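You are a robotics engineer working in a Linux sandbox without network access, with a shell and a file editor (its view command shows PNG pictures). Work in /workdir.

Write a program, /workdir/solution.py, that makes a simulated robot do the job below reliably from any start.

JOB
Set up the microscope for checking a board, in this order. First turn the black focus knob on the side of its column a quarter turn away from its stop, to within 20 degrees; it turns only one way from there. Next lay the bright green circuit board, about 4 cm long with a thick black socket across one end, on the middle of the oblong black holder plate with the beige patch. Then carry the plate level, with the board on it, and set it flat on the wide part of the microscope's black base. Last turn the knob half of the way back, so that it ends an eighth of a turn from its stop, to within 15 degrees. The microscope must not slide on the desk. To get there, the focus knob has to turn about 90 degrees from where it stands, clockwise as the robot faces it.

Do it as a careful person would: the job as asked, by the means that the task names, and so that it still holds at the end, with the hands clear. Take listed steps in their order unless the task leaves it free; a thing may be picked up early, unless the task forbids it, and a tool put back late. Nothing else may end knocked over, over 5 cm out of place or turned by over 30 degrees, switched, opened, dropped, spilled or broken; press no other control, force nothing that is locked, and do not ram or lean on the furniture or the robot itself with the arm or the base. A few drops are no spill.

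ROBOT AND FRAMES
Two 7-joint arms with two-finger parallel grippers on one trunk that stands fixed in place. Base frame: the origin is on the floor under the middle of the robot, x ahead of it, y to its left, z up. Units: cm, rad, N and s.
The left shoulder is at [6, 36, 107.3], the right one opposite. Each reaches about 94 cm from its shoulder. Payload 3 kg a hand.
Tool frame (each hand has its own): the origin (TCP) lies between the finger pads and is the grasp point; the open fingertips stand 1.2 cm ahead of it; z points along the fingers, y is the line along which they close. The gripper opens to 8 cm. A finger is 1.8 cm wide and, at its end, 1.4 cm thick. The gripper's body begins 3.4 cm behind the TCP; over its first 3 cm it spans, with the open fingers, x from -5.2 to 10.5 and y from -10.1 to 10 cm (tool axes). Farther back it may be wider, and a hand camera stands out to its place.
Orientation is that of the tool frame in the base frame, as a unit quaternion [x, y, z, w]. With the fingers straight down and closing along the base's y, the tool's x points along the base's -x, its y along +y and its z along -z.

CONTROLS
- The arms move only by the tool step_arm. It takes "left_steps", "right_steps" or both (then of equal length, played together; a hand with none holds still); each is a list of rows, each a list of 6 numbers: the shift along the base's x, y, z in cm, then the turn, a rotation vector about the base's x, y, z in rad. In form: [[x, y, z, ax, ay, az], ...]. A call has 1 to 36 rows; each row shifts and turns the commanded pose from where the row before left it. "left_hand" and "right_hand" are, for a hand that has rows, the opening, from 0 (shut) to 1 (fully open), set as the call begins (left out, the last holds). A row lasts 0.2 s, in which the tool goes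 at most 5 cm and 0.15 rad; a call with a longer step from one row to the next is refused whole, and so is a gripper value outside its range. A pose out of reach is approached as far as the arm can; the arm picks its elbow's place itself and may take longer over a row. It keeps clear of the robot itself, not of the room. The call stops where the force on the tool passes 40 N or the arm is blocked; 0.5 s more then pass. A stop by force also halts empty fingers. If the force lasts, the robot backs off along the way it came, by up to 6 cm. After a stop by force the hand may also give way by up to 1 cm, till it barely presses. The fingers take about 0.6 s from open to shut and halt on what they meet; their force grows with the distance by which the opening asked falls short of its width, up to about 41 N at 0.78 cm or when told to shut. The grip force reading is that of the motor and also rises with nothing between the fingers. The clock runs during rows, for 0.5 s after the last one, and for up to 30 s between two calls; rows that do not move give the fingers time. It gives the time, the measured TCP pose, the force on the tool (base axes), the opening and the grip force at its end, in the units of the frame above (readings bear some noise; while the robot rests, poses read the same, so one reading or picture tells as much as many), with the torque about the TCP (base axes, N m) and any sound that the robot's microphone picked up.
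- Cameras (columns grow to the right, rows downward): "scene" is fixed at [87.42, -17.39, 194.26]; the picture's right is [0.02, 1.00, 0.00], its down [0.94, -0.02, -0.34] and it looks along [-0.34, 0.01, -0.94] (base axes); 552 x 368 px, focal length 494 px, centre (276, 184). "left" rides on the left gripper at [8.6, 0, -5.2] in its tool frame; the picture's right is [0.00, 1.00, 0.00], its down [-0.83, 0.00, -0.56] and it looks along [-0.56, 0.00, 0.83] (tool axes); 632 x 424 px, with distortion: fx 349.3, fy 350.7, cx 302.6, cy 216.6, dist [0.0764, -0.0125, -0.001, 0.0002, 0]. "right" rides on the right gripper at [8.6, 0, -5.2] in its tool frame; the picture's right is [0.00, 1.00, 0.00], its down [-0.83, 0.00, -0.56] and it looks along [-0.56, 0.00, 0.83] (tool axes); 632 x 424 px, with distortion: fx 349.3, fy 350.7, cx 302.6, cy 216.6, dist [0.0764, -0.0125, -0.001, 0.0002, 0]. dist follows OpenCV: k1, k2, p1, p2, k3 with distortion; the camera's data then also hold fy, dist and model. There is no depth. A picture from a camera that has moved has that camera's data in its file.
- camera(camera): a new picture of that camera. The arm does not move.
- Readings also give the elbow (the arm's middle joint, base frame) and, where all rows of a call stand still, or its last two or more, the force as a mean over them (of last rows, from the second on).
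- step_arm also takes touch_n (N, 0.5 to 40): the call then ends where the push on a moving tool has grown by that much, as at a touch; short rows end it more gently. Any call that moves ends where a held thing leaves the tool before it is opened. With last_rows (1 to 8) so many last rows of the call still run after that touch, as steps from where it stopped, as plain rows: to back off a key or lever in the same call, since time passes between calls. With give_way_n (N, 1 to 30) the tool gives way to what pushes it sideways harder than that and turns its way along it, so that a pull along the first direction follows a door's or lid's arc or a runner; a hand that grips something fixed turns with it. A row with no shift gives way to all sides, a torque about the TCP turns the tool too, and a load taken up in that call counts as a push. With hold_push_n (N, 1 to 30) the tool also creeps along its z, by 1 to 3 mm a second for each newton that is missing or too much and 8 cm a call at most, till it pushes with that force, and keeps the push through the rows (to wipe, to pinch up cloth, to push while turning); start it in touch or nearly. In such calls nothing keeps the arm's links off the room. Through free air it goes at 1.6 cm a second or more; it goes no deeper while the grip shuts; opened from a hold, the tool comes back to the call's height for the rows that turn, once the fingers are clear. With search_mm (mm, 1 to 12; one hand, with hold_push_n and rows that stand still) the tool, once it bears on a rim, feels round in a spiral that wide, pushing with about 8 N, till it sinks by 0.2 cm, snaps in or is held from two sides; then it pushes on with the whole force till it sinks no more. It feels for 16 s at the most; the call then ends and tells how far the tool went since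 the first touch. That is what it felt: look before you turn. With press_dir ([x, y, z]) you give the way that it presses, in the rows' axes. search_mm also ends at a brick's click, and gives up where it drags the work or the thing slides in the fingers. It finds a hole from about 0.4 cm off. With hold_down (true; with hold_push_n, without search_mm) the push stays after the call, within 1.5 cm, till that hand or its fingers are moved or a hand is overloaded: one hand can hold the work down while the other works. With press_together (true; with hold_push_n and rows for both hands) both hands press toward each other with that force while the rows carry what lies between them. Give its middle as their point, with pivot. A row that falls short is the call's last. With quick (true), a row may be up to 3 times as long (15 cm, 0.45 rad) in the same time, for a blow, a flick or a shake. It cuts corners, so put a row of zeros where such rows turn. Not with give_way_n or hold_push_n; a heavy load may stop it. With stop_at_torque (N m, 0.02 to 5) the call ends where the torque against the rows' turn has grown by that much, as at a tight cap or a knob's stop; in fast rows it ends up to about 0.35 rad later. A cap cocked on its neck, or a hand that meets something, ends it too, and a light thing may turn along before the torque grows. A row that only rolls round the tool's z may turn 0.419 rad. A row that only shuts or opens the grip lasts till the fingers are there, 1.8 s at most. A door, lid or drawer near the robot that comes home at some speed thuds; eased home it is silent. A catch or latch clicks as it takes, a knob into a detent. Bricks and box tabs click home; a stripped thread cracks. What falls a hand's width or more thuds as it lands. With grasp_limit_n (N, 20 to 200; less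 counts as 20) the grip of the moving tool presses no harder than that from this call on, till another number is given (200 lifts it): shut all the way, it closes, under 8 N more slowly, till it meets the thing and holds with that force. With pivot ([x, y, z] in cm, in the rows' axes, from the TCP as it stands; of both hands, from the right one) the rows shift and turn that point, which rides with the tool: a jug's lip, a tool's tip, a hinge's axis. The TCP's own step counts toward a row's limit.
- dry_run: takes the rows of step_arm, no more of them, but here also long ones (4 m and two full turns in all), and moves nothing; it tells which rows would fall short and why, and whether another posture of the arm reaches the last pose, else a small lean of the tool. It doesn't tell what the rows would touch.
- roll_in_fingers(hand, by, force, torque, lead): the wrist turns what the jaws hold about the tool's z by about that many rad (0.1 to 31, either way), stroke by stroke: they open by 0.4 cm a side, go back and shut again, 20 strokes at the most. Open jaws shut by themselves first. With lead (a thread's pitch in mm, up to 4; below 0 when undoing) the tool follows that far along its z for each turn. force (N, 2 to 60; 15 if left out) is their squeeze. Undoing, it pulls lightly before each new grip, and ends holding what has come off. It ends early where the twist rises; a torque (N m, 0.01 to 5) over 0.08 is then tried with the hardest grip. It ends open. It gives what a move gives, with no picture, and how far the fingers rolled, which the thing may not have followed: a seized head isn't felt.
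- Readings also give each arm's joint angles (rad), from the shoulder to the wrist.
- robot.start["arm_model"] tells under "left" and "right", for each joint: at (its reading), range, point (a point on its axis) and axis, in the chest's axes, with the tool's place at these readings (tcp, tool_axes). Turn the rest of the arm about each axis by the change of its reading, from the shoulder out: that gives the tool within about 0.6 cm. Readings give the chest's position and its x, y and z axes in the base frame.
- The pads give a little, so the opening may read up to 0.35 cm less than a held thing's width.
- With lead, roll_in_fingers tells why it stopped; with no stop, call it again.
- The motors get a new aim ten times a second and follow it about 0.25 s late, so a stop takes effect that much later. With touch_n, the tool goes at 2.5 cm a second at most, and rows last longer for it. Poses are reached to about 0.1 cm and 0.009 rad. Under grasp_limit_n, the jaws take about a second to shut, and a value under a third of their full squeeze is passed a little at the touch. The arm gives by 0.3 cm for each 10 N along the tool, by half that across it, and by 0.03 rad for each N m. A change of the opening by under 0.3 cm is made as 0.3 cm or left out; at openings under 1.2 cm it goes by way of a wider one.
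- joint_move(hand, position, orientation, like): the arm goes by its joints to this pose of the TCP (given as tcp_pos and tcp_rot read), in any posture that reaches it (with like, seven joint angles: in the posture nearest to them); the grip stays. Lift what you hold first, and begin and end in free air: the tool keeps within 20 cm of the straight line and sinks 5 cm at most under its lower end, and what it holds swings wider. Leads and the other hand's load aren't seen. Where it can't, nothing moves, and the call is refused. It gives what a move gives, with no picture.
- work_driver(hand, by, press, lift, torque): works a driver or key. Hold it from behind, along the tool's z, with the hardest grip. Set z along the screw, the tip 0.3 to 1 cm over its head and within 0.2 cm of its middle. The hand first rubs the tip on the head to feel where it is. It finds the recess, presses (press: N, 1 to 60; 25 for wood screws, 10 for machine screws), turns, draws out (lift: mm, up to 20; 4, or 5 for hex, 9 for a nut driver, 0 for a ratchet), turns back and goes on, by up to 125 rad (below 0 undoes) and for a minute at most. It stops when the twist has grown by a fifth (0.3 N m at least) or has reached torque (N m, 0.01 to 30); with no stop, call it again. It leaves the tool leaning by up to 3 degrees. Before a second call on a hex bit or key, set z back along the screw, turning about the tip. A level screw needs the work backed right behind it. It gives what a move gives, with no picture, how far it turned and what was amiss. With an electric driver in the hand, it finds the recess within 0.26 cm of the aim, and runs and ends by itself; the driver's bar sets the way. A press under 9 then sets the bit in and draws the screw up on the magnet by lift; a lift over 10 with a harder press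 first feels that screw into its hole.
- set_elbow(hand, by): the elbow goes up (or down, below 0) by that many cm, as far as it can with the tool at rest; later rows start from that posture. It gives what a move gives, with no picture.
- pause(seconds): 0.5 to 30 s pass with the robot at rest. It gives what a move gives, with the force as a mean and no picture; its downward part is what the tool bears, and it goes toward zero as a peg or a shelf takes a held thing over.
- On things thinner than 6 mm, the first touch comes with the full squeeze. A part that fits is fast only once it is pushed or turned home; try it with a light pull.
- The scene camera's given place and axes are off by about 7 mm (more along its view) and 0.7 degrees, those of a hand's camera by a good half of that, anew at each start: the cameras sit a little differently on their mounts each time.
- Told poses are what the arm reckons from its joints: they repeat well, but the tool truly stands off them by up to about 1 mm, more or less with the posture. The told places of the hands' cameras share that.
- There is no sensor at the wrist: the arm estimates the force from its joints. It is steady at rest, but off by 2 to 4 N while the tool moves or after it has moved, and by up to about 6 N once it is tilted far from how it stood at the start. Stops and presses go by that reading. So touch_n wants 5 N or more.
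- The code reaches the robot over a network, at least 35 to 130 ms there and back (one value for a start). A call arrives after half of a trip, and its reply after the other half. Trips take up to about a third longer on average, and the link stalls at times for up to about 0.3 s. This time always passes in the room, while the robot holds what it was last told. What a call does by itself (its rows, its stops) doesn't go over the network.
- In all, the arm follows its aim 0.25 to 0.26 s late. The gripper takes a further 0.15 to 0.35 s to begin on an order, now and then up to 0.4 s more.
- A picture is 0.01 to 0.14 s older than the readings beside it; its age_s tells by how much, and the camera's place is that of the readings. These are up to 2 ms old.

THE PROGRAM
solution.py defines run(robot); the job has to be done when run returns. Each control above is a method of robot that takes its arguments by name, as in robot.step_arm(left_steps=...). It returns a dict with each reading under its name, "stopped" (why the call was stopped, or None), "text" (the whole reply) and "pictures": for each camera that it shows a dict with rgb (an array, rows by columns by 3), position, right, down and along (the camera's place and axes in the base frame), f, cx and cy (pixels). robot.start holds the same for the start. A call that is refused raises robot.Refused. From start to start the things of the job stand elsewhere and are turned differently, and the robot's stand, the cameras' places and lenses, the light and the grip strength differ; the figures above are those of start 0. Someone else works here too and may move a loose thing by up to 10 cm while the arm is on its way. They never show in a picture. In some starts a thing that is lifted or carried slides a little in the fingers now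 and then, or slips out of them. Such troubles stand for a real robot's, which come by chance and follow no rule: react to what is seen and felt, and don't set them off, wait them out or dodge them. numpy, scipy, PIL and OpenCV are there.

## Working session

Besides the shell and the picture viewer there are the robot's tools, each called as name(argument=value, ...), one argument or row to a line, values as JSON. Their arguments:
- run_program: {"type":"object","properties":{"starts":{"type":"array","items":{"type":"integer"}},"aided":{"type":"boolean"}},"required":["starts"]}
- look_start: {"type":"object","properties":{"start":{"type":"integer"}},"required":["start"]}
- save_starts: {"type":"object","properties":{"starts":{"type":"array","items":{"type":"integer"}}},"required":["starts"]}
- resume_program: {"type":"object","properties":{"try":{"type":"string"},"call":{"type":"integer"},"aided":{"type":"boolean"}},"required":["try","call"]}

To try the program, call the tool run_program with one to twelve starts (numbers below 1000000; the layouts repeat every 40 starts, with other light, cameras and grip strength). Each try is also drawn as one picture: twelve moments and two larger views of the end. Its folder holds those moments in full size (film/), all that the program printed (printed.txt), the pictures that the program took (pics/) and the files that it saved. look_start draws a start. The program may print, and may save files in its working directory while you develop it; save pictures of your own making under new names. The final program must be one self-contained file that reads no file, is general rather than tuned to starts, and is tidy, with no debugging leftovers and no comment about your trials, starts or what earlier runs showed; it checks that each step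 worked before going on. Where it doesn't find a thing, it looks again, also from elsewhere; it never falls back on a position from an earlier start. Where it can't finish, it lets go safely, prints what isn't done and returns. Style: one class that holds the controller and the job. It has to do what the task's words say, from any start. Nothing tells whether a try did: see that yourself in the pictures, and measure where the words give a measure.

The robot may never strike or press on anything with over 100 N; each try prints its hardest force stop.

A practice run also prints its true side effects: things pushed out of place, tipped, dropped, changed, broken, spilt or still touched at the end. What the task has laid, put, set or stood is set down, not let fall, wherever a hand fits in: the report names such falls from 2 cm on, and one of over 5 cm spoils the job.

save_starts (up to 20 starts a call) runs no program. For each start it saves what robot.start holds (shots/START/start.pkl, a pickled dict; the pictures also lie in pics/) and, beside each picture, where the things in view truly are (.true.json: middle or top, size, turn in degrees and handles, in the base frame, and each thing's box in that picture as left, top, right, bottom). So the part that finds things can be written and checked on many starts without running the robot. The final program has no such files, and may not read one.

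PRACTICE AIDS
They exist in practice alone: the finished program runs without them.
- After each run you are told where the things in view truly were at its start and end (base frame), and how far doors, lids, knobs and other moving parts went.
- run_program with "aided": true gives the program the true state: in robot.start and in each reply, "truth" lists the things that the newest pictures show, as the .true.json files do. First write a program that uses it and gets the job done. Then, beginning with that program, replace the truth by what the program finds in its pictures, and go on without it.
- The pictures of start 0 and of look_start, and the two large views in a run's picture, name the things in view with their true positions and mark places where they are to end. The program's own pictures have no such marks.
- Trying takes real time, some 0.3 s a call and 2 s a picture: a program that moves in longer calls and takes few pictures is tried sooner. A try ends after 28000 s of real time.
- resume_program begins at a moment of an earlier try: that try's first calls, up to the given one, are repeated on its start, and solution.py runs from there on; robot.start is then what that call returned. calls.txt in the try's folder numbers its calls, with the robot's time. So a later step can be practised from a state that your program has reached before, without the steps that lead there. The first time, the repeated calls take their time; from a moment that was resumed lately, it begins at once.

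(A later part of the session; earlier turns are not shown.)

```bash
cd /workdir/dev && sed -n 1,480p p3_job.py
```

```text
# ---------------------------------------------------------------- the controller and the job

class MicroscopeSetup:
    """Controls the robot and does the job."""

    def __init__(self, robot):
        self.robot, self.readings = robot, robot.start
        self.random = np.random.default_rng(0)
        self.arms = {hand: read_arm(robot.start, hand) for hand in HANDS}
        self.rests = {hand: self.joints(hand) for hand in HANDS}
        self.mounts = {}
        self.shunned = []           # postures that an arm could not get to
        self.working = None         # the hand that is away from its rest
        self.holding = None         # what it holds
        self.desk = self.desk_half = None
        self.desk_height = USUAL_DESK_HEIGHT
        self.walls = []
        self.map_corner = self.clutter = self.bare = None
        self.microscope, self.rise, self.knob_degrees = None, 0.0, 0.0
        self.microscope_parts = microscope_parts()
        self.plate = loose_thing("holder plate", plate_parts(), PLATE_PATTERN, PLATE_SIZE[:2], 0.5)
        self.board = loose_thing("circuit board", board_parts(), BOARD_PATTERN, BOARD_SIZE, 0.25)

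    def run(self):
        steps = [("find the things", self.survey),
                 ("turn the knob a quarter turn", lambda: self.turn_knob(90)),
                 ("put the board on the plate and the plate on the base", self.load_microscope),
                 ("turn the knob half of the way back", lambda: self.turn_knob(45)),
                 ("take the hands clear", self.rest)]
        for done, (_, step) in enumerate(steps):
            try:
                step()
            except (RuntimeError, self.robot.Refused) as trouble:
                self.let_go()
                print(f"Not done, as {trouble}: " + "; ".join(name for name, _ in steps[done:]))
                return
        print("The microscope is set up.")

    # ------------------------------------------------------------ readings and motions

    def call(self, control, **arguments):
        """Uses a control that gives readings; tells whether it ran to its end."""
        self.readings = getattr(self.robot, control)(**arguments)
        return not self.readings["stopped"]

    def tool(self, hand):
        return pose(self.readings[hand + "_tcp_pos"],
                    Rotation.from_quat(self.readings[hand + "_tcp_rot"]).as_rotvec())

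    def joints(self, hand):
        return np.array(self.readings[hand + "_joint angles"])

    def opening(self, hand):
        return self.readings[hand + "_grip_width"]

    def move(self, *goals, step=2.5, turn=0.1, **options):
        """Leads the working hand through some poses; tells whether it got to the last."""
        hand = self.working
        path = between(np.array([[self.tool(hand), *goals]]), step, turn)[0][0]
        rows = np.hstack(difference(path[:-1], path[1:])).tolist()
        for some in batches(rows, 36):
            if not self.call("step_arm", **{hand + "_steps": some}, **options):
                return False
        distance, angle = gap(self.tool(hand), goals[-1])
        return distance < 0.8 and angle < 0.07

    def set_fingers(self, opening, force=200):
        self.call("step_arm", grasp_limit_n=force, **{
            self.working + "_steps": [STILL] * 5, self.working + "_hand": opening / FULL_OPENING})

    def touch_down(self, depth):
        """Lowers the hand gently until it touches, by some depth at most; how far it went."""
        start = self.tool(self.working)
        self.move(shifted(start, -depth * Z), step=0.1, touch_n=6)
        return start[2, 3] - self.tool(self.working)[2, 3]

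    def assume(self, posture):
        """Moves the working arm by its joints to a posture nearby; tells whether it got there."""
        hand = self.working
        tool = forward(self.arms[hand], posture[None])[0][0]
        try:
            return self.call("joint_move", hand=hand, position=tool[:3, 3].tolist(),
                             orientation=Rotation.from_matrix(tool[:3, :3]).as_quat().tolist(),
                             like=posture.tolist()) and np.abs(self.joints(hand) - posture).max() < 0.3
        except self.robot.Refused:
            return False

    def travel(self, hand, goal):
        """Takes an arm to a posture, with the other arm at rest; tells whether it got there."""
        if self.working not in (None, hand):
            self.rest()
        self.working = hand
        for attempt in range(3):
            route = self.route(hand, goal, direct=attempt == 0)
            if route and all(self.assume(posture) for posture in route):
                return True
        return False

    def approach(self, ways):
        """Takes an arm to the beginning of the best of some ways, and gives that way or None."""
        for _ in range(4):
            way = self.plan(ways)
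            if way is None or self.travel(way.hand, way.posture):
                return way
            self.shunned.append(way.posture)
        return None

    def rest(self):
        if self.working and not self.travel(self.working, self.rests[self.working]):
            raise RuntimeError(f"the {self.working} arm finds no clear route to its rest")
        self.working = None

    def let_go(self):
        """Sets down whatever is held, opens the hand and draws it back."""
        if self.holding:
            if self.holding != "knob":
                self.touch_down(self.tool(self.working)[2, 3] - self.desk_height)
            self.set_fingers(FULL_OPENING)
            self.holding = None
            self.move(backed(self.tool(self.working)), touch_n=10)

    # ------------------------------------------------------------ keeping clear

    def to_things(self, points):
        """Distance of points from the wall and from all that stands tall on the desk."""
        distance = np.full(points.shape[:-1], 99.0)
        for wall in self.walls:
            distance = np.minimum(distance, points @ wall[:3] + wall[3])
        if self.clutter is None:
            return np.minimum(distance, to_box(carry(inverse(self.desk), points), 0,
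                                               [*self.desk_half, TALLEST]))
        local = carry(inverse(self.microscope), points)
        near = np.hypot(local[..., 0] - 7, local[..., 1]) < 28
        distance[near] = np.minimum(distance[near], to_microscope(local[near], self.rise))
        return np.minimum(distance, ndimage.map_coordinates(
            self.clutter, np.moveaxis(points - self.map_corner, -1, 0), order=1, cval=99))

    def to_obstacles(self, hand, points):
        """Distance of points of an arm from all but the desk top, the resting arm included."""
        distances = [self.to_things(points)]
        if self.microscope is not None:
            local = carry(inverse(self.microscope), points)
            distances += [np.maximum(outside_base(local), local[..., 2] - BASE_TOP),
                          to_box(local, KNOB + self.rise * Z, [2.1, 0.6, 2.1])]
        other = HANDS[hand == "left"]
        tool, joints, _ = forward(self.arms[other], self.rests[other][None])
        shoulder, elbow, wrist = joints[0, [1, 3, 4]]
        chain = [shoulder - 33 * Z, shoulder, elbow, wrist, backed(tool[0], 5)[:3, 3]]
        return np.min(distances + [to_rod(points, start, end, 11.5)
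                                   for start, end in zip(chain, chain[1:])], 0)

    def to_own_foot(self, hand, points):
        shoulder = self.arms[hand].points[1]
        return to_rod(points, shoulder - 33 * Z, shoulder + 7 * Z, 10.5)

    def hand_clearance(self, hand, tools):
        """How far a hand at some poses stays from obstacles, and from the desk top."""
        middles, radii = carry(tools, HAND_SPHERES[:, :3]), HAND_SPHERES[:, 3]
        distance = np.minimum(self.to_obstacles(hand, middles), self.to_own_foot(hand, middles))
        return (distance - radii).min(-1), (middles[..., 2] - radii).min(-1) - self.desk_height

    def link_clearance(self, hand, points, axes):
        middles = link_spheres(self.arms[hand], points, axes)
        distance = np.minimum(self.to_obstacles(hand, middles), middles[..., 2] - self.desk_height)
        distance[:, :5] = np.minimum(distance[:, :5], self.to_own_foot(hand, middles[:, :5]))
        return (distance - LINK_RADII).min(-1)

    def clearance(self, hand, postures):
        """How far the whole arm stays from everything in each of some postures."""
        tools, points, axes = forward(self.arms[hand], postures)
        fingers = finger_spheres(self.opening(hand))
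        tips = carry(tools, fingers[:, :3])
        to_tips = np.minimum(self.to_obstacles(hand, tips), tips[..., 2] - self.desk_height)
        return np.min([*self.hand_clearance(hand, tools), self.link_clearance(hand, points, axes),
                       (to_tips - fingers[:, 3]).min(-1)], 0)

    def route(self, hand, goal, direct=True):
        """Postures, close together, by which an arm gets to a goal well clear of everything."""
        arm, start = self.arms[hand], self.joints(hand)
        ends = self.clearance(hand, np.array([start, goal])).min()
        searches = [(1, 0, 5)] * direct + [(80, 0.4, 4), (80, 0.6, 3), (160, 0.9, 2)]
        for count, spread, margin in searches:
            shares = self.random.uniform([0, 0.5], [0.5, 1], (count, 2))[..., None]
            detours = self.random.normal(0, spread, (count, 2, 7)) * self.random.random((count, 1, 1))
            vias = np.clip(start + shares * (goal - start) + detours, arm.low + 0.1, arm.high - 0.1)
            corners = np.concatenate([np.tile(start, (count, 1, 1)), vias,
                                      np.tile(goal, (count, 1, 1))], 1)
            postures = np.linspace(corners[:, :-1], corners[:, 1:], 20, axis=2)
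            clear = self.clearance(hand, postures.reshape(-1, 7)).reshape(count, -1)
            costs = (np.linalg.norm(np.diff(corners, axis=1), axis=2).sum(1)
                     + 30 * shortfall(clear, 7).mean(1))
            costs[clear.min(1) < min(margin, ends - 0.3)] = np.inf
            if np.isfinite(costs.min()):
                best = corners[costs.argmin()] if spread else [start, goal]
                return [posture for here, there in zip(best, best[1:]) for posture in
                        np.linspace(here, there, int(np.abs(there - here).max() / 0.6) + 2)[1:]]
        return []

    def is_bare(self, points):
        """Whether the desk under some points was seen to be empty."""
        cells = np.moveaxis((points - self.map_corner)[..., :2], -1, 0)
        return ndimage.map_coordinates(self.bare, cells, order=0)

    # ------------------------------------------------------------ choosing a way

    def plan(self, ways):
        """The best of some ways (key poses and a cost each) with its hand and first posture."""
        if not ways:
            return None
        paths, marks = between(np.array([way.keys for way in ways]), 4, 0.25)
        common = np.array([way.cost for way in ways], float)
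        if hasattr(ways[0], "load"):
            laden, loads = paths[:, marks[2]:marks[-2] + 1], np.array([way.load for way in ways])
            for some in batches(np.arange(len(ways)), 200):
                common[some] += self.load_costs(carry(laden[some], loads[some, None]))
        best = SimpleNamespace(cost=np.inf)
        for hand in HANDS:
            wrists = paths[..., :3, 3] - 20.7 * paths[..., :3, 2]
            stretch = np.linalg.norm(wrists - self.arms[hand].points[1], axis=-1).max(1)
            usable = np.flatnonzero((stretch < REACH) & np.isfinite(common))
            costs = np.full(len(ways), np.inf)
            for some in batches(usable, 60):
                costs[some] = (common[some] + self.hand_costs(hand, paths[some])
                               + 3 * shortfall(REACH - stretch[some], 8)
                               + 0.5 * (self.working not in (None, hand)))
            for some in batches(np.argsort(costs)[:np.isfinite(costs).sum()], 30):
                if costs[some[0]] + 0.5 > best.cost:
                    break
                totals, postures = self.arm_costs(hand, paths[some])
                totals += costs[some, None]
                k, seed = np.unravel_index(totals.argmin(), totals.shape)
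                if totals[k, seed] < best.cost:
                    best = altered(ways[some[k]], cost=totals[k, seed], hand=hand,
                                   posture=postures[k, seed])
        return best if np.isfinite(best.cost) else None

    def load_costs(self, points):
        """Costs for paths on which a load's points come near other things or leave the desk top."""
        clear = self.to_things(points).min((1, 2))
        inside = self.desk_half - np.abs(carry(inverse(self.desk), points.mean(2))[..., :2])
        costs = 3 * shortfall(clear, 3) + 3 * shortfall(np.maximum(inside.min((1, 2)), -2), 5)
        return np.where(clear < 0.6, np.inf, costs)

    def hand_costs(self, hand, paths):
        """Costs for paths on which the hand comes near things."""
        body, desk = (clear.min(1) for clear in self.hand_clearance(hand, paths))
        fingers = finger_spheres(FULL_OPENING)
        tips = (self.to_things(carry(paths, fingers[:, :3])) - fingers[:, 3]).min((1, 2))
        return np.where((body < 0.4) | (desk < 1) | (tips < 0.2), np.inf,
                        6 * shortfall(body, 2.5) + shortfall(body, 6) + 2 * shortfall(desk, 3))

    def arm_costs(self, hand, paths, seeds=16):
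        """Follows paths from several first postures each; gives the costs and those postures."""
        arm, now = self.arms[hand], self.joints(hand)
        paths = np.repeat(paths, seeds, 0)
        x, y = (paths[:, 0, :2, 3] - arm.points[1, :2]).T
        guesses = self.random.uniform([-0.6, -0.3, -0.8, 1.2, -2.2, 0.3, arm.low[6]],
                                      [0.6, 1.0, 0.8, 2.3, 2.2, 2.2, arm.high[6]], (len(paths), 7))
        guesses[:, 0] -= arm.side * np.arctan2(y, x)
        guesses[::seeds] = now
        first = solve(arm, paths[:, 0], guesses, 40)[0]
        low = np.maximum(arm.low, [-9, -9, -9, 0.5, -9, -9, -9])
        high = np.minimum(arm.high, [9, 9, 9, 9, 9, 2.8, 9])
        costs = 0.12 * np.linalg.norm(first - now, axis=1) + 0.3 * first[:, 2] ** 2
        for posture in self.shunned:
            costs[np.abs(first - posture).max(1) < 0.4] = np.inf
        margin, clear = np.full((2, len(paths)), np.inf)
        postures, alive = first.copy(), np.arange(len(paths))
        for k in range(paths.shape[1]):
            reached, miss = solve(arm, paths[alive, k], postures[alive], 5)
            swing = np.abs(reached - postures[alive]).max(1)
            postures[alive] = reached
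            costs[alive] += 0.1 * swing + 2 * np.maximum(swing - 0.28, 0)
            margin[alive] = np.minimum(margin[alive], np.minimum(reached - low, high - reached).min(1))
            clear[alive] = np.minimum(clear[alive],
                                      self.link_clearance(hand, *forward(arm, reached)[1:]))
            failed = (miss > 0.2) | (swing > 0.5) | (margin[alive] < 0.08) | (clear[alive] < 1.5)
            costs[alive[failed]] = np.inf
            alive = alive[~failed]
            if not len(alive):
                break
        costs += 4 * shortfall(margin, 0.5) + 4 * shortfall(clear, 7)
        return costs.reshape(-1, seeds), first.reshape(-1, seeds, 7)

    # ------------------------------------------------------------ looking

    def view(self, name, picture):
        """A picture with its camera's best known pose and a mask of what the robot leaves open."""
        frame = facing(picture["position"], picture["along"], picture["down"])
        view = SimpleNamespace(
            frame=frame, focal=np.array([picture["f"], picture.get("fy", picture["f"])]),
            centre=np.array([picture["cx"], picture["cy"]]), dist=picture.get("dist", np.zeros(5)),
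            smooth=cv2.GaussianBlur(picture["rgb"].astype(np.float32), (0, 0), 0.8),
            colours=colour_maps(picture["rgb"]), open=np.ones(picture["rgb"].shape[:2], np.float32),
            doubt=np.diag(np.array([0.7, 0.7, 1.2, 0.012, 0.012, 0.012]) ** 2))
        if name in HANDS:
            self.calibrate(name, view)
            mount = self.mounts[name]
            tool = frame @ inverse(mount.told)
            tool[:3, 3] = self.tool(name)[:3, 3]
            view.frame = tool @ mount.true
            view.doubt = mount.doubt + np.diag(np.repeat([0.05, 0.002], 3) ** 2)
            view = without(view, [carry(tool, finger) for finger in finger_corners(self.opening(name))])
        for hand in HANDS:
            if hand != name:
                tool, points, axes = forward(self.arms[hand], self.joints(hand)[None])
                middles = np.vstack([link_spheres(self.arms[hand], points, axes)[0],
                                     carry(tool[0], HAND_SPHERES[:, :3])])
                radii = 1.25 * np.r_[LINK_RADII, HAND_SPHERES[:, 3]]
                view = without(view, middles[:, None] + radii[:, None, None] * BALL)
        return view

    def calibrate(self, hand, view):
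        """Measures how a camera sits on its hand, from its first few views of the open fingers."""
        mount = self.mounts.setdefault(hand, SimpleNamespace(
            told=inverse(self.tool(hand)) @ view.frame, views=[]))
        if len(mount.views) < 5 and self.opening(hand) > FULL_OPENING - 0.1:
            mount.views.append(altered(view, colours=None))
            mount.true, mount.doubt = fit_mount(mount.views, mount.told)

    def without_microscope(self, view):
        """A view in which the microscope hides what lies behind it, and its base counts as desk."""
        base, *rest = [carry(self.microscope, part.corners + part.rises * self.rise * Z)
                       for part in self.microscope_parts]
        on_base = view.open - without(view, [base]).open
        view = without(view, rest)
        view.colours = {**view.colours,
                        "desk": np.maximum(view.colours["desk"], on_base * view.colours["grey"])}
        return view

    def look(self):
        self.call("pause", seconds=0.5)
        return self.view(self.working, self.robot.camera(camera=self.working)["pictures"][self.working])

    def go_and_look(self, target, distance, elevation, azimuth, baseline=0):
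        """Views of a target from about this direction: a stereo pair if there is a baseline."""
        ways = []
        for farther, steeper, aside, up in product((0, 8), (-15, 0, 15), range(-60, 61, 20), (1, -1)):
            slope, yaw = np.radians(elevation + steeper), azimuth + np.radians(aside)
            out = np.array([np.cos(yaw), np.sin(yaw), 0])
            along = np.cos(slope) * out - np.sin(slope) * Z
            camera = facing(target - (distance + farther) * along, along,
                            up * (np.sin(slope) * out + np.cos(slope) * Z))
            tool = camera @ inverse(self.mounts["left"].told)
            ways.append(SimpleNamespace(
                keys=[shifted(tool, side * baseline / 2 * camera[:3, 0]) for side in (-1, 1)],
                cost=farther / 8 + abs(steeper) / 20 + (aside / 30) ** 2 + (up < 0)))
        way = self.approach(ways)
        if way is None:
            return []
        views = [self.look()]
        if baseline and self.move(way.keys[1]):
            views.append(self.look())
        return views

    def scan(self, elevation, offset, baseline=0):
        """Lists of views from places along the desk."""
        stations = np.arange(-1, 2) * self.desk_half[0] / 2 + offset
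        return [self.go_and_look(carry(self.desk, np.array([x, -1, 0]))[0], 58, elevation,
                                 heading(self.desk) + np.pi / 2, baseline) for x in stations]

    def survey(self):
        """Finds the desk, the wall, the microscope, the clutter, the plate and the board."""
        first = [self.view(name, picture) for name, picture in self.robot.start["pictures"].items()]
        self.desk, self.desk_half = fit_desk(first, self.desk_height)
        self.suppose_walls()
        for hand in HANDS:
            self.choose_rest(hand)
        pairs = []
        for elevation, offset in ((62, 0), (50, 15), (75, -15)):
            pairs += [pair for pair in self.scan(elevation, offset, baseline=8) if len(pair) == 2]
            if self.find_microscope([pair[0] for pair in pairs] + first) and len(pairs) > 1:
                break
        else:
            raise RuntimeError("the microscope was not found")
        self.walls = [wall for wall in self.walls if wall @ self.microscope[:, 3] < self.desk_half[0]]
        for thing in (self.plate, self.board):
            self.locate(thing, [pair[0] for pair in pairs], self.desk[:3, 3], self.desk_half[0])
        pairs = [[self.without_microscope(view) for view in pair] for pair in pairs]
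        self.map_desk(sum(pairs, []), np.vstack([stereo_points(*pair) for pair in pairs]))

    def suppose_walls(self):
        """Takes a wall to stand at each end of the desk that the robot does not reach beyond."""
        shoulders = np.array([arm.points[1] for arm in self.arms.values()])
        for side in (-1, 1):
            inward = side * self.desk[:3, 0]
            wall = np.r_[inward, self.desk_half[0] - inward @ self.desk[:3, 3]]
            if (shoulders @ inward + wall[3]).min() > 12:
                self.walls.append(wall)

    def choose_rest(self, hand):
        """Folds an arm up, as far to its own side as the wall lets it."""
        postures = np.array([[swing, -0.85, 0, 2.3, 0, 1.69, 0] for swing in (0, 0.2, 0.4, 0.6, 0.8)])
        self.travel(hand, postures[np.minimum(self.clearance(hand, postures), 7).argmax()])
        self.rests[hand], self.working = self.joints(hand), None

    def map_desk(self, views, points):
        """Notes where the desk is bare, and what stands up from it besides the things of the job."""
        table = ground(np.r_[self.desk[:2, 3], self.desk_height], 80, 1.0)
        self.map_corner = table[0, 0]
        self.bare = colour_at(views, "desk", table, 0) > 0.65
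        local = carry(inverse(self.microscope), points)
        points = points[(to_microscope(local, 0) > 3.5) & (outside_base(local) > 1.5)]
        for thing in (self.plate, self.board):
            if thing.sure:
                points = points[to_box(carry(inverse(thing.pose), points), 0, [*thing.half, 3]) > 1]
                self.bare |= to_box(carry(inverse(thing.pose), table), 0, [*thing.half, 3]) < 2
        self.bare &= self.on_desk(table, 0)
        self.clutter = clutter_distances(points - self.map_corner, self.bare)

    def on_desk(self, points, margin):
        return (np.abs(carry(inverse(self.desk), points)[..., :2]) < self.desk_half + margin).all(-1)

    def on_base(self, points):
        return outside_base(carry(inverse(self.microscope), points)) < 0

    def find_microscope(self, views):
        """Measures the microscope's pose, and the desk's height under its lowest corner."""
        guesses = match_pattern(views, MICROSCOPE_PATTERN, self.desk[:3, 3], self.desk_half[0], 1.0)
        doubt = [2, 2, 1, 0.02, 0.02, 0.15, 0.01]
        fits = [fit_shape(self.microscope_parts, guess, self.rise, doubt, views,
                          np.geomspace(3.5, 0.3, 12)) for guess in guesses[:3]]
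        frame, _, share = max(fits, key=lambda fit: fit[2])
        if share > 0.55:
            self.microscope = frame
            self.desk_height = carry(frame, np.array([[14, -12, 0], [14, 12, 0], [0, 0, 0]]))[:, 2].min()
        return share > 0.55

    def support(self, thing, points):
        """The height of what a thing would lie on at some points."""
        plate = self.plate
        heights = np.where(self.on_base(points), height_on(self.microscope, BASE_TOP, points),
                           self.desk_height)
        if thing is plate or plate.pose is None:
            return heights
        on_plate = (np.abs(carry(inverse(plate.pose), points)[..., :2]) < plate.half).all(-1)
        return np.where(on_plate, height_on(plate.pose, PLATE_SIZE[2], points), heights)

    def leaning(self, thing, frame):
        """The pose in which a thing would lean at a place, in a list; empty where it cannot lean."""
        under = lattice(*[np.linspace(-1, 1, 11)] * 2, [0]) * [*thing.half, 0]
        heights = self.support(thing, carry(frame, under))
        low = under[heights < heights.min() + 0.5].mean(0)
        dx, dy, height = linprog(low + Z, -under - Z, -heights, bounds=(None, None)).x
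        leant = level(frame, height) @ pose(turn=np.arctan([dy, -dx, 0]))
        return [leant] if LEANING < tilt(leant) < 0.45 else []

    def measure(self, thing, views, guess):
        """Fits a thing to some views; gives its pose and a merit, above 1 if it is truly there.

        The board's pose is given level, with its socket's lower end in the true place.
        """
        if likeness(views, thing.pattern, guess) < 0.3:
            return guess, 0
        unsure = np.array([1, 1, 0.15, 0.02, 0.02, 0.2, 1])
        unsure[2:5] *= 3 if tilt(guess) > LEANING else 1
        frame, _, share = fit_shape(thing.parts, guess, 0, unsure, views, np.geomspace(1, 0.1, 9))
        merit = share + likeness(views, thing.pattern, frame)
        if thing is self.board:
            ends = carry(frame, SOCKET + np.outer([-0.5, 0.5], SOCKET_SIZE[1] * Y))
            frame = level(frame @ pose(SOCKET), ends[:, 2].min()) @ pose(-SOCKET)
        expected = thing.pose is not None and np.less(gap(thing.pose, frame), (1.5, 0.2)).all()
        return frame, (merit + 0.12 * expected) * (share > 0.28)

    def locate(self, thing, views, middle, reach):
        """Measures a loose thing's pose if the views show it within reach of a middle."""
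        views = [self.without_microscope(view) for view in views]
        matches = [match for match in match_pattern(views, thing.pattern, middle, reach, thing.cell)
                   if self.on_desk(match[:3, 3], 1)]
        guesses = [] if thing.pose is None else [thing.pose, *self.leaning(thing, thing.pose)]
        for match in matches[:8]:
            ray = min((view.frame[:3, 3] - match[:3, 3] for view in views), key=np.linalg.norm)
            ray /= ray[2]
            flat = shifted(match, ray * (self.support(thing, match[:3, 3])[0] - match[2, 3]))
            guesses += [flat] + [shifted(leant, (ray - Z) * (leant[2, 3] - flat[2, 3]))
                                 for leant in self.leaning(thing, flat)]
        if thing is self.plate and self.board.pose is not None:
            views = [without(view, [carry(self.board.pose, self.board.corners)]) for view in views]
```

```bash
cd /workdir/dev && sed -n 480,800p p3_job.py; cat tail.py
```

```text
            views = [without(view, [carry(self.board.pose, self.board.corners)]) for view in views]
        fits = [self.measure(thing, views, guess) for guess in guesses]
        frame, merit = max(fits, key=lambda fit: fit[1], default=(None, 0))
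        thing.sure = merit > 1
        if thing.sure:
            thing.pose = frame
        return thing.sure

    def find(self, thing):
        """Makes sure of a thing's pose: where it was last, else all over the desk."""
        for aside, elevation in ((0, 60), (0.8, 45), (-0.8, 45)):
            if not thing.sure and thing.pose is not None:
                place, slope, azimuth = thing.pose[:3, 3], elevation, heading(self.desk) + np.pi / 2
                if self.on_base(place):
                    slope, azimuth = 35, heading(self.microscope) + np.pi
                views = self.go_and_look(place, 32, slope, azimuth + aside)
                if views:
                    self.locate(thing, views, place, 22)
            if not thing.sure:
                views = sum(self.scan(elevation + 5, 20 * aside), [])
                if views:
                    self.locate(thing, views, self.desk[:3, 3], self.desk_half[0])
        if not thing.sure:
            raise RuntimeError(f"the {thing.name} was not found")

    # ------------------------------------------------------------ the knob

    def at_knob(self, grip, degrees):
        """The tool's pose for a grip on the knob after turning it by some more degrees."""
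        rise = self.rise + degrees * RISE_PER_DEGREE
        return self.microscope @ pose(KNOB + rise * Z, -np.radians(degrees) * Y) @ grip

    def knob_ways(self, missing):
        """Ways to make the first of one, two or three equal strokes."""
        ways = []
        counts = [1] + [count for count in (2, 3) if abs(missing) / count > 20]
        for lean, roll in product(range(-75, 76, 15), range(0, 360, 15)):
            grip = backed(pose(turn=np.radians(roll) * Y) @ facing([0, 0, 0], Y, Z)
                          @ pose(turn=np.radians(lean) * Y), 0.3)
            start = self.at_knob(grip, 0)
            ways += [SimpleNamespace(
                keys=[backed(start, standoff), start, self.at_knob(grip, missing / count)], grip=grip,
                degrees=missing / count, standoff=standoff,
                cost=(lean / 40) ** 2 + (HOVER - standoff) / 4 + 1.2 * (count - 1))
                for count, standoff in product(counts, (HOVER, 5))]
        return ways

    def turn_knob(self, goal):
        """Turns the knob to some degrees from its stop, in as few strokes as the arms allow."""
        for _ in range(9):
            missing = goal - self.knob_degrees
            if abs(missing) < 6:
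                return
            way = self.approach(self.knob_ways(missing))
            if way is None:
                raise RuntimeError("no grip reaches the knob")
            self.set_fingers(FULL_OPENING)
            if self.check_microscope():
                self.stroke(way)
        raise RuntimeError("the knob does not follow the hand")

    def check_microscope(self):
        """Measures the microscope anew; False if it had to be sought from elsewhere."""
        frame, rise, share = fit_shape(self.microscope_parts, self.microscope, self.rise,
                                       [0.4, 0.4, 0.3, 0.01, 0.01, 0.02, 0.05], [self.look()],
                                       np.geomspace(1, 0.1, 9))
        if share > 0.4:
            self.microscope, self.rise = frame, rise
            return True
        self.shunned.append(self.joints(self.working))
        views = sum(self.scan(60, 0), [])
        if not (views and self.find_microscope(views)):
            raise RuntimeError("the microscope was lost from sight")
        return False

    def stroke(self, way):
        """Grips and turns the knob once, and sees from the rise of the head how far it went."""
        lookout = self.tool(way.hand)
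        start, end = self.at_knob(way.grip, 0), self.at_knob(way.grip, way.degrees)
        turned = 0
        if self.move(backed(start, way.standoff), start, step=1, touch_n=9):
            self.holding = "knob"
            self.set_fingers(0)
            if abs(self.opening(way.hand) - KNOB_WIDTH) < 0.3:
                self.move(end, turn=0.055, give_way_n=7)
                turned = np.degrees(difference(start, self.tool(way.hand))[1] @ -self.microscope[:3, 1])
            self.set_fingers(FULL_OPENING)
            self.holding = None
            self.move(shifted(start, turned * RISE_PER_DEGREE * Z))
        self.move(lookout)
        view = self.look()
        fits = [fit_shape(self.microscope_parts, self.microscope,
                          self.rise + part * turned * RISE_PER_DEGREE,
                          [0.01, 0.01, 0.01, 0.001, 0.001, 0.001, 1], [view], np.geomspace(0.4, 0.1, 5))
                for part in (1, 0.5, 0)]
        _, rise, share = max(fits, key=lambda fit: fit[2])
        seen = (rise - self.rise) / RISE_PER_DEGREE
        if share > 0.4 and abs(seen - turned) > 6:
            turned = seen
        if abs(turned) < 0.3 * abs(way.degrees):
            self.shunned.append(way.posture)
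        self.knob_degrees += turned
        self.rise = self.knob_degrees * RISE_PER_DEGREE

    # ------------------------------------------------------------ the board and the plate

    def board_offset(self):
        """How far the board lies from the middle of the plate's top."""
        return np.linalg.norm((inverse(self.plate.pose) @ self.board.pose)[:3, 3] - PLATE_MIDDLE)

    def plate_is_in_place(self):
        frame = inverse(self.microscope) @ self.plate.pose
        corners = carry(frame, PLATE_CORNERS)
        return (outside_base(corners).max() < 0.3 and np.hypot(frame[0, 3] - PLATE_SPOT, frame[1, 3]) < 3
                and np.abs(corners[:, 2] - BASE_TOP).max() < 0.7)

    def load_microscope(self):
        """Works on until the board is seen on the plate's middle and the plate on the base."""
        for _ in range(24):
            self.find(self.plate)
            self.find(self.board)
            if self.plate_is_in_place() and self.board_offset() < 1.3:
                return
            if self.board_offset() < 0.8:
                tried = self.carry_plate(self.base_routes())
            else:
                tried = not self.on_base(self.plate.pose[:3, 3]) and self.lay_board()
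            if not tried and not self.make_room():
                raise RuntimeError("no grip takes the board to the plate and the plate to the base")
        raise RuntimeError("the board and the plate do not stay as they are put")

    def usable(self, thing, grips):
        """Those grips whose open fingers come down on nothing higher than the thing's support."""
        tips = [carry(thing.pose @ grip.tool, np.vstack(finger_corners(grip.opening))) for grip in grips]
        return [grip for grip, points in zip(grips, tips)
                if (self.support(thing, points) < np.maximum(points[:, 2], thing.pose[2, 3] + 0.5)).all()]

    def carrying(self, thing, grip, route, cost):
        """A way to take a thing with a grip and to carry it through some of its poses."""
        keys = [place @ grip.tool for place in [thing.pose, *route]]
        rim = lattice([-1, -0.5, 0, 0.5, 1], [-1, 0, 1], [0]) * [*thing.half, 0]
        misses = sum(np.linalg.norm(miss - keys[0]) < 1 for miss in thing.misses)
        return SimpleNamespace(keys=[backed(keys[0]), *keys, backed(keys[-1])], grip=grip, route=route,
                               load=carry(inverse(grip.tool), rim), cost=cost + grip.cost + 2 * misses)

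    def take(self, thing, way):
        """Goes down to a thing, looking on the way, and grips it unless something has been moved."""
        self.set_fingers(way.grip.opening)
        planned, laden = thing.pose, thing is self.plate and self.board_offset() < 0.8
        for distance in (HOVER, 3.5):
            self.move(backed(thing.pose @ way.grip.tool, distance))
            view = self.look()
            seen = self.locate(thing, [view], thing.pose[:3, 3], 12)
            if seen and laden and distance == HOVER:
                seen = self.locate(self.board, [view], self.board.pose[:3, 3], 12)
            shift, turn = gap(planned, thing.pose)
            if not seen or shift > 1.5 or turn > 0.2 or (laden and self.board_offset() > 1.1):
                self.move(way.keys[0])
                return False
        grasp, thing.sure = thing.pose @ way.grip.tool, False
        if self.move(shifted(grasp, Z), step=1, touch_n=8):
            above = 1 + way.grip.lift - self.touch_down(1.5 + way.grip.lift)
            if above < 0.45:
                self.move(shifted(grasp, max(above, -0.3) * Z))
                self.set_fingers(0, way.grip.force)
                if self.holds(way.grip):
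                    self.holding = thing
                    return True
                self.set_fingers(way.grip.opening)
        thing.misses.append(grasp)
        self.move(backed(self.tool(way.hand)))
        return False

    def holds(self, grip):
        return -0.3 < self.opening(self.working) - grip.width < 0.6

    def put_down(self, thing, grip, place):
        """Sets the held thing down at a pose under it, lets go and sees where everything lies."""
        if self.holds(grip):
            self.move(shifted(place @ grip.tool, 0.8 * Z), step=0.5, touch_n=7)
        if self.holds(grip):
            self.touch_down(1.6)
        place = self.tool(self.working) @ inverse(grip.tool)
        self.expect(thing, level(place, self.support(thing, place[:3, 3])[0]))
        self.set_fingers(grip.opening)
        self.holding = None
        self.move(backed(self.tool(self.working)), step=1)
        self.set_fingers(FULL_OPENING)
        view = self.look()
        for each in (self.plate, self.board):
            self.locate(each, [view], each.pose[:3, 3], 8)

    def expect(self, thing, frame):
        """Takes a thing to be at a pose, together with what lies on it."""
        if thing is self.plate and self.board_offset() < 4:
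            self.board.pose = frame @ inverse(thing.pose) @ self.board.pose
        thing.pose = frame

    def take_back(self, thing, way, passed):
        """Returns a held thing from the last key pose that it has passed to where it was taken."""
        if self.holds(way.grip):
            self.move(*way.keys[passed:1:-1], step=1, turn=0.06, touch_n=10)
        self.put_down(thing, way.grip, way.keys[1] @ inverse(way.grip.tool))

    def board_ways(self):
        board, plate = self.board, self.plate
        grips = [top_grip(SOCKET, quarter * np.pi / 2, lean, SOCKET_SIZE[1 - quarter % 2], play=0.9,
                          lift=0.2, force=20, cost=3 * (quarter % 2) + 5 * abs(lean))
                 for quarter in range(4) for lean in (0, -0.3, 0.3)]
        ways = []
        for grip, quarter, height in product(self.usable(board, grips), range(4), (1.6, 11)):
            place = plate.pose @ pose(PLATE_MIDDLE, quarter * np.pi / 2 * Z)
            top = max(board.pose[2, 3], place[2, 3]) + height
            route = [level(board.pose, top), level(place, top), place]
            ways.append(self.carrying(board, grip, route, height / 3))
        return ways

    def lay_board(self):
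        """Tries once to lay the board on the plate; False if the arms have no way to do so."""
        board, plate = self.board, self.plate
        way = self.approach(self.board_ways())
        if way is None or not self.take(board, way):
            return way is not None
        offset = inverse(plate.pose) @ way.route[-1]
        if self.move(*way.keys[2:4], step=1.5):
            self.expect(board, way.route[1])
            if self.locate(plate, [self.look()], plate.pose[:3, 3], 10):
                place = plate.pose @ offset
                above = level(place, way.route[1][2, 3])
                if gap(place, way.route[-1])[0] < 2 and self.move(above @ way.grip.tool):
                    self.put_down(board, way.grip, place)
                    return True
        self.take_back(board, way, 2)
        return True

    def base_routes(self):
        """Places for the plate on the base, each with a pose to come from and a cost."""
        routes = []
        for side, shift, yaw in product((-1, 1), (0.8, 1.5, 2.1), (0, -0.25, 0.25)):
            spot = pose([PLATE_SPOT - 1.5 * abs(yaw), side * shift, BASE_TOP], (side * np.pi / 2 + yaw) * Z)
            if outside_base(carry(spot, PLATE_CORNERS)).max() < -0.4:
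                for front, aside in ((0, 20), (8, 15), (13, 0), (-1, 7), (-6, 14)):
                    entry = shifted(spot, [front, side * aside, 0])
                    routes.append((self.microscope @ spot, self.microscope @ entry,
                                   0.5 * shift ** 2 + 6 * abs(yaw)))
        return routes

    def plate_ways(self, routes):
        plate = self.plate
        height = carry(self.microscope, np.array([PLATE_SPOT, 0, BASE_TOP + 1.7]))[0, 2]
        lifted = level(plate.pose, height)
        grips = [top_grip(6.2 * np.cos(end) * X, end, lean, PLATE_SIZE[1], play=1, lift=0.1,
                          force=200, cost=0) for end in (0, np.pi) for lean in (0.3, 0.44)]
        ways = []
        for grip, (place, entry, cost) in product(self.usable(plate, grips), routes):
            flip = pose(turn=np.pi * (grip.tool[0, 3] < 0) * Z)
            place, entry = place @ flip, level(entry @ flip, height)
            turn = wrapped(heading(entry) - heading(lifted))
            for angle, detour in product({turn, turn - np.sign(turn) * 2 * np.pi}, (0, -8, 8)):
                if abs(angle) < 5:
                    middle = pose((lifted[:3, 3] + entry[:3, 3]) / 2 + detour * self.desk[:3, 1],
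                                  (heading(lifted) + angle / 2) * Z)
                    route = [lifted, middle, entry, level(place, height), place]
                    length = gap(np.array(route[:-1]), np.array(route[1:]))[0].sum()
                    ways.append(self.carrying(plate, grip, route, cost + length / 30 + abs(angle) / 4))
        return ways

    def carry_plate(self, routes):
        """Tries once to carry the plate by one of some routes; False if the arms can do none.

        Where the plate sags in the fingers, the hand tips back to keep it level.
        """
        plate = self.plate
        way = self.approach(self.plate_ways(routes))
        if way is None or not self.take(plate, way):
            return way is not None
        view, hinge, planned = self.look(), self.tool(way.hand), way.keys[2:6]
        goal, setbacks = 2, 0
        while goal < 6 and setbacks < 3 and self.holds(way.grip):
            if self.move(*way.keys[max(goal - 1, 2):goal + 1], step=1, turn=0.06, touch_n=10):
                goal += 1
            else:
                setbacks += 1
            sag = seen_turn(view, self.look(), carry(plate.pose, PLATE_FIELD), hinge)
            tip_back = pose(turn=-(EDGE_ON if sag is None else sag) * Y)
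            way.keys[2:6] = [key @ tip_back for key in planned]
        if goal < 6:
            self.take_back(plate, way, max(goal - 1, 2))
        else:
            self.put_down(plate, way.grip, way.route[-1])
        return True

    def make_room(self):
        """Sets the plate on a bare part of the desk from where the arms can go on; False if none."""
        plate, board = self.plate, self.board
        poses, laden = (plate.pose, board.pose), self.board_offset() < 4
        outline = lattice(np.arange(-9, 9.1, 1.5), np.arange(-6, 6.1, 1.5), [0])
        spots = carry(self.desk, lattice(np.arange(-60, 61, 5), np.arange(-20, 21, 4), [0]))
        places = np.array([pose([*spot[:2], self.desk_height], yaw * Z)
                           for spot, yaw in product(spots, np.arange(8) * np.pi / 4)])
        points = carry(places, outline)
        free = self.is_bare(points).all(1)
        if not laden:
            free &= np.linalg.norm(points - board.pose[:3, 3], axis=-1).min(1) > 5
        places = places[free]
        lengths = gap(places, plate.pose)[0] + gap(places, self.microscope)[0]
        for place in places[np.argsort(lengths * self.random.uniform(1, 1.5, len(places)))[:60]]:
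            self.expect(plate, place)
            onward = ((self.board_offset() < 0.8 or self.plan(self.board_ways()))
                      and self.plan(self.plate_ways(self.base_routes())))
            plate.pose, board.pose = poses
            ends = [place, place @ pose(turn=np.pi * Z)]
            if onward and self.carry_plate([(end, end, 0) for end in ends]):
                return True
        return False


def run(robot):
    MicroscopeSetup(robot).run()


# ==== debugging tail (not part of the final program)
import pickle, time, traceback, functools
np.set_printoptions(precision=2, suppress=True, linewidth=200)
LOG = []
def _say(*a): LOG.append(" ".join(str(x) for x in a))
def _p(P): return "None" if P is None else f"({P[0,3]:.2f},{P[1,3]:.2f},{P[2,3]:.2f}|{np.degrees(heading(P)):.1f} t{np.degrees(np.arccos(min(1,abs(P[2,2])))):.1f})"
class _Recorder:
    def __init__(s, robot):
        s.robot, s.start, s.Refused, s.calls = robot, robot.start, robot.Refused, []
    def __getattr__(s, name):
        def f(**k):
            try: r = getattr(s.robot, name)(**k)
            except s.Refused as e:
                s.calls.append((name, k, e.args)); _say("REFUSED", name, e); raise
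            s.calls.append((name, k, r))
            if r.get("stopped"): _say(f"  [{len(s.calls)}] stopped", name, {a: b for a, b in k.items() if "steps" not in a}, r["stopped"][:110])
            if name == "camera" and r.get("truth"):
                T = r["truth"]; T = T["things"] if isinstance(T, dict) else T
                _say(f"  [{len(s.calls)}] pic", k["camera"], "truth:", [(t["name"][:7], t.get("centre"), t.get("yaw", t.get("now")), t.get("tilt")) for t in T if t["name"] in ("green test board", "black board holder", "focus knob")])
            elif name == "camera": _say(f"  [{len(s.calls)}] pic", k["camera"])
            return r
        return f
def _wrap(name, show):
    old = getattr(MicroscopeSetup, name)
    @functools.wraps(old)
    def new(self, *a, **k):
        t = time.process_time(); r = old(self, *a, **k); _say(f"{name} [{len(self.robot.calls)}] t={self.readings['time']:.0f} cpu={time.process_time()-t:.1f}", show(self, r, *a)); return r
    setattr(MicroscopeSetup, name, new)
def _way(w):
    if w is None: return "NONE"
    s = f"{w.hand} cost {w.cost:.2f} q {w.posture} first {w.keys[0][:3,3]} z {w.keys[0][:3,2]} x {w.keys[0][:3,0]}"
    if hasattr(w, "route"): s += f" width {w.grip.width} route " + " ".join(_p(p) for p in w.route)
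    if hasattr(w, "degrees"): s += f" deg {w.degrees:.0f} standoff {w.standoff} lean {np.degrees(np.arcsin(w.grip[1,0])):.0f}"
    return s
_wrap("plan", lambda s, r, w, *a: f"n={len(w)} " + _way(r))
_wrap("route", lambda s, r, h, g, *a: f"{h} {len(r)} segments")
_wrap("locate", lambda s, r, t, *a: f"{t.name} {r} {_p(t.pose)}")
_wrap("find_microscope", lambda s, r, v: f"{r} {_p(s.microscope)}")
_wrap("stroke", lambda s, r, w: f"knob {s.knob_degrees:.1f} scope {_p(s.microscope)}")
_wrap("take", lambda s, r, t, w: f"{t.name} {r} width {s.opening(w.hand)}")
_wrap("touch_down", lambda s, r, d: f"{r:.2f} of {d:.2f} tcp {s.tool(s.working)[:3,3]}")
_wrap("survey", lambda s, r: f"desk {_p(s.desk)} {s.desk_half} walls {s.walls} rests {[q[0] for q in s.rests.values()]} mounts {[(inverse(m.told) @ m.true)[:3,3] for m in s.mounts.values()]}")
_fit = fit_shape
def fit_shape(parts, start, rise, *a):
    r = _fit(parts, start, rise, *a); _say(f"    fit n={len(parts)} {_p(start)} -> {_p(r[0])} rise {rise:.2f}->{r[1]:.3f} share {r[2]:.2f}", f"like {likeness(a[1], PLATE_PATTERN if len(parts) == 4 else BOARD_PATTERN, r[0]):.2f}" if len(parts) < 5 else ""); return r
_turn = seen_turn
def seen_turn(*a):
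    r = _turn(*a); _say("in hand sag" if r is None or abs(r) > 0.02 else "sag", None if r is None else round(np.degrees(r), 1)); return r
_wrap("make_room", lambda s, r: f"{r}")
_wrap("take_back", lambda s, r, t, w, p: f"False {t.name} {p}")
def run(robot):
    rec = _Recorder(robot); job = MicroscopeSetup(rec)
    try: job.run()
    except Exception:
        _say(traceback.format_exc()); print(traceback.format_exc()[-600:])
    finally:
        open("log.txt", "w").write("\n".join(LOG) + "\n")
        pickle.dump(dict(start=robot.start, calls=rec.calls), open("calls.pkl", "wb"))
```

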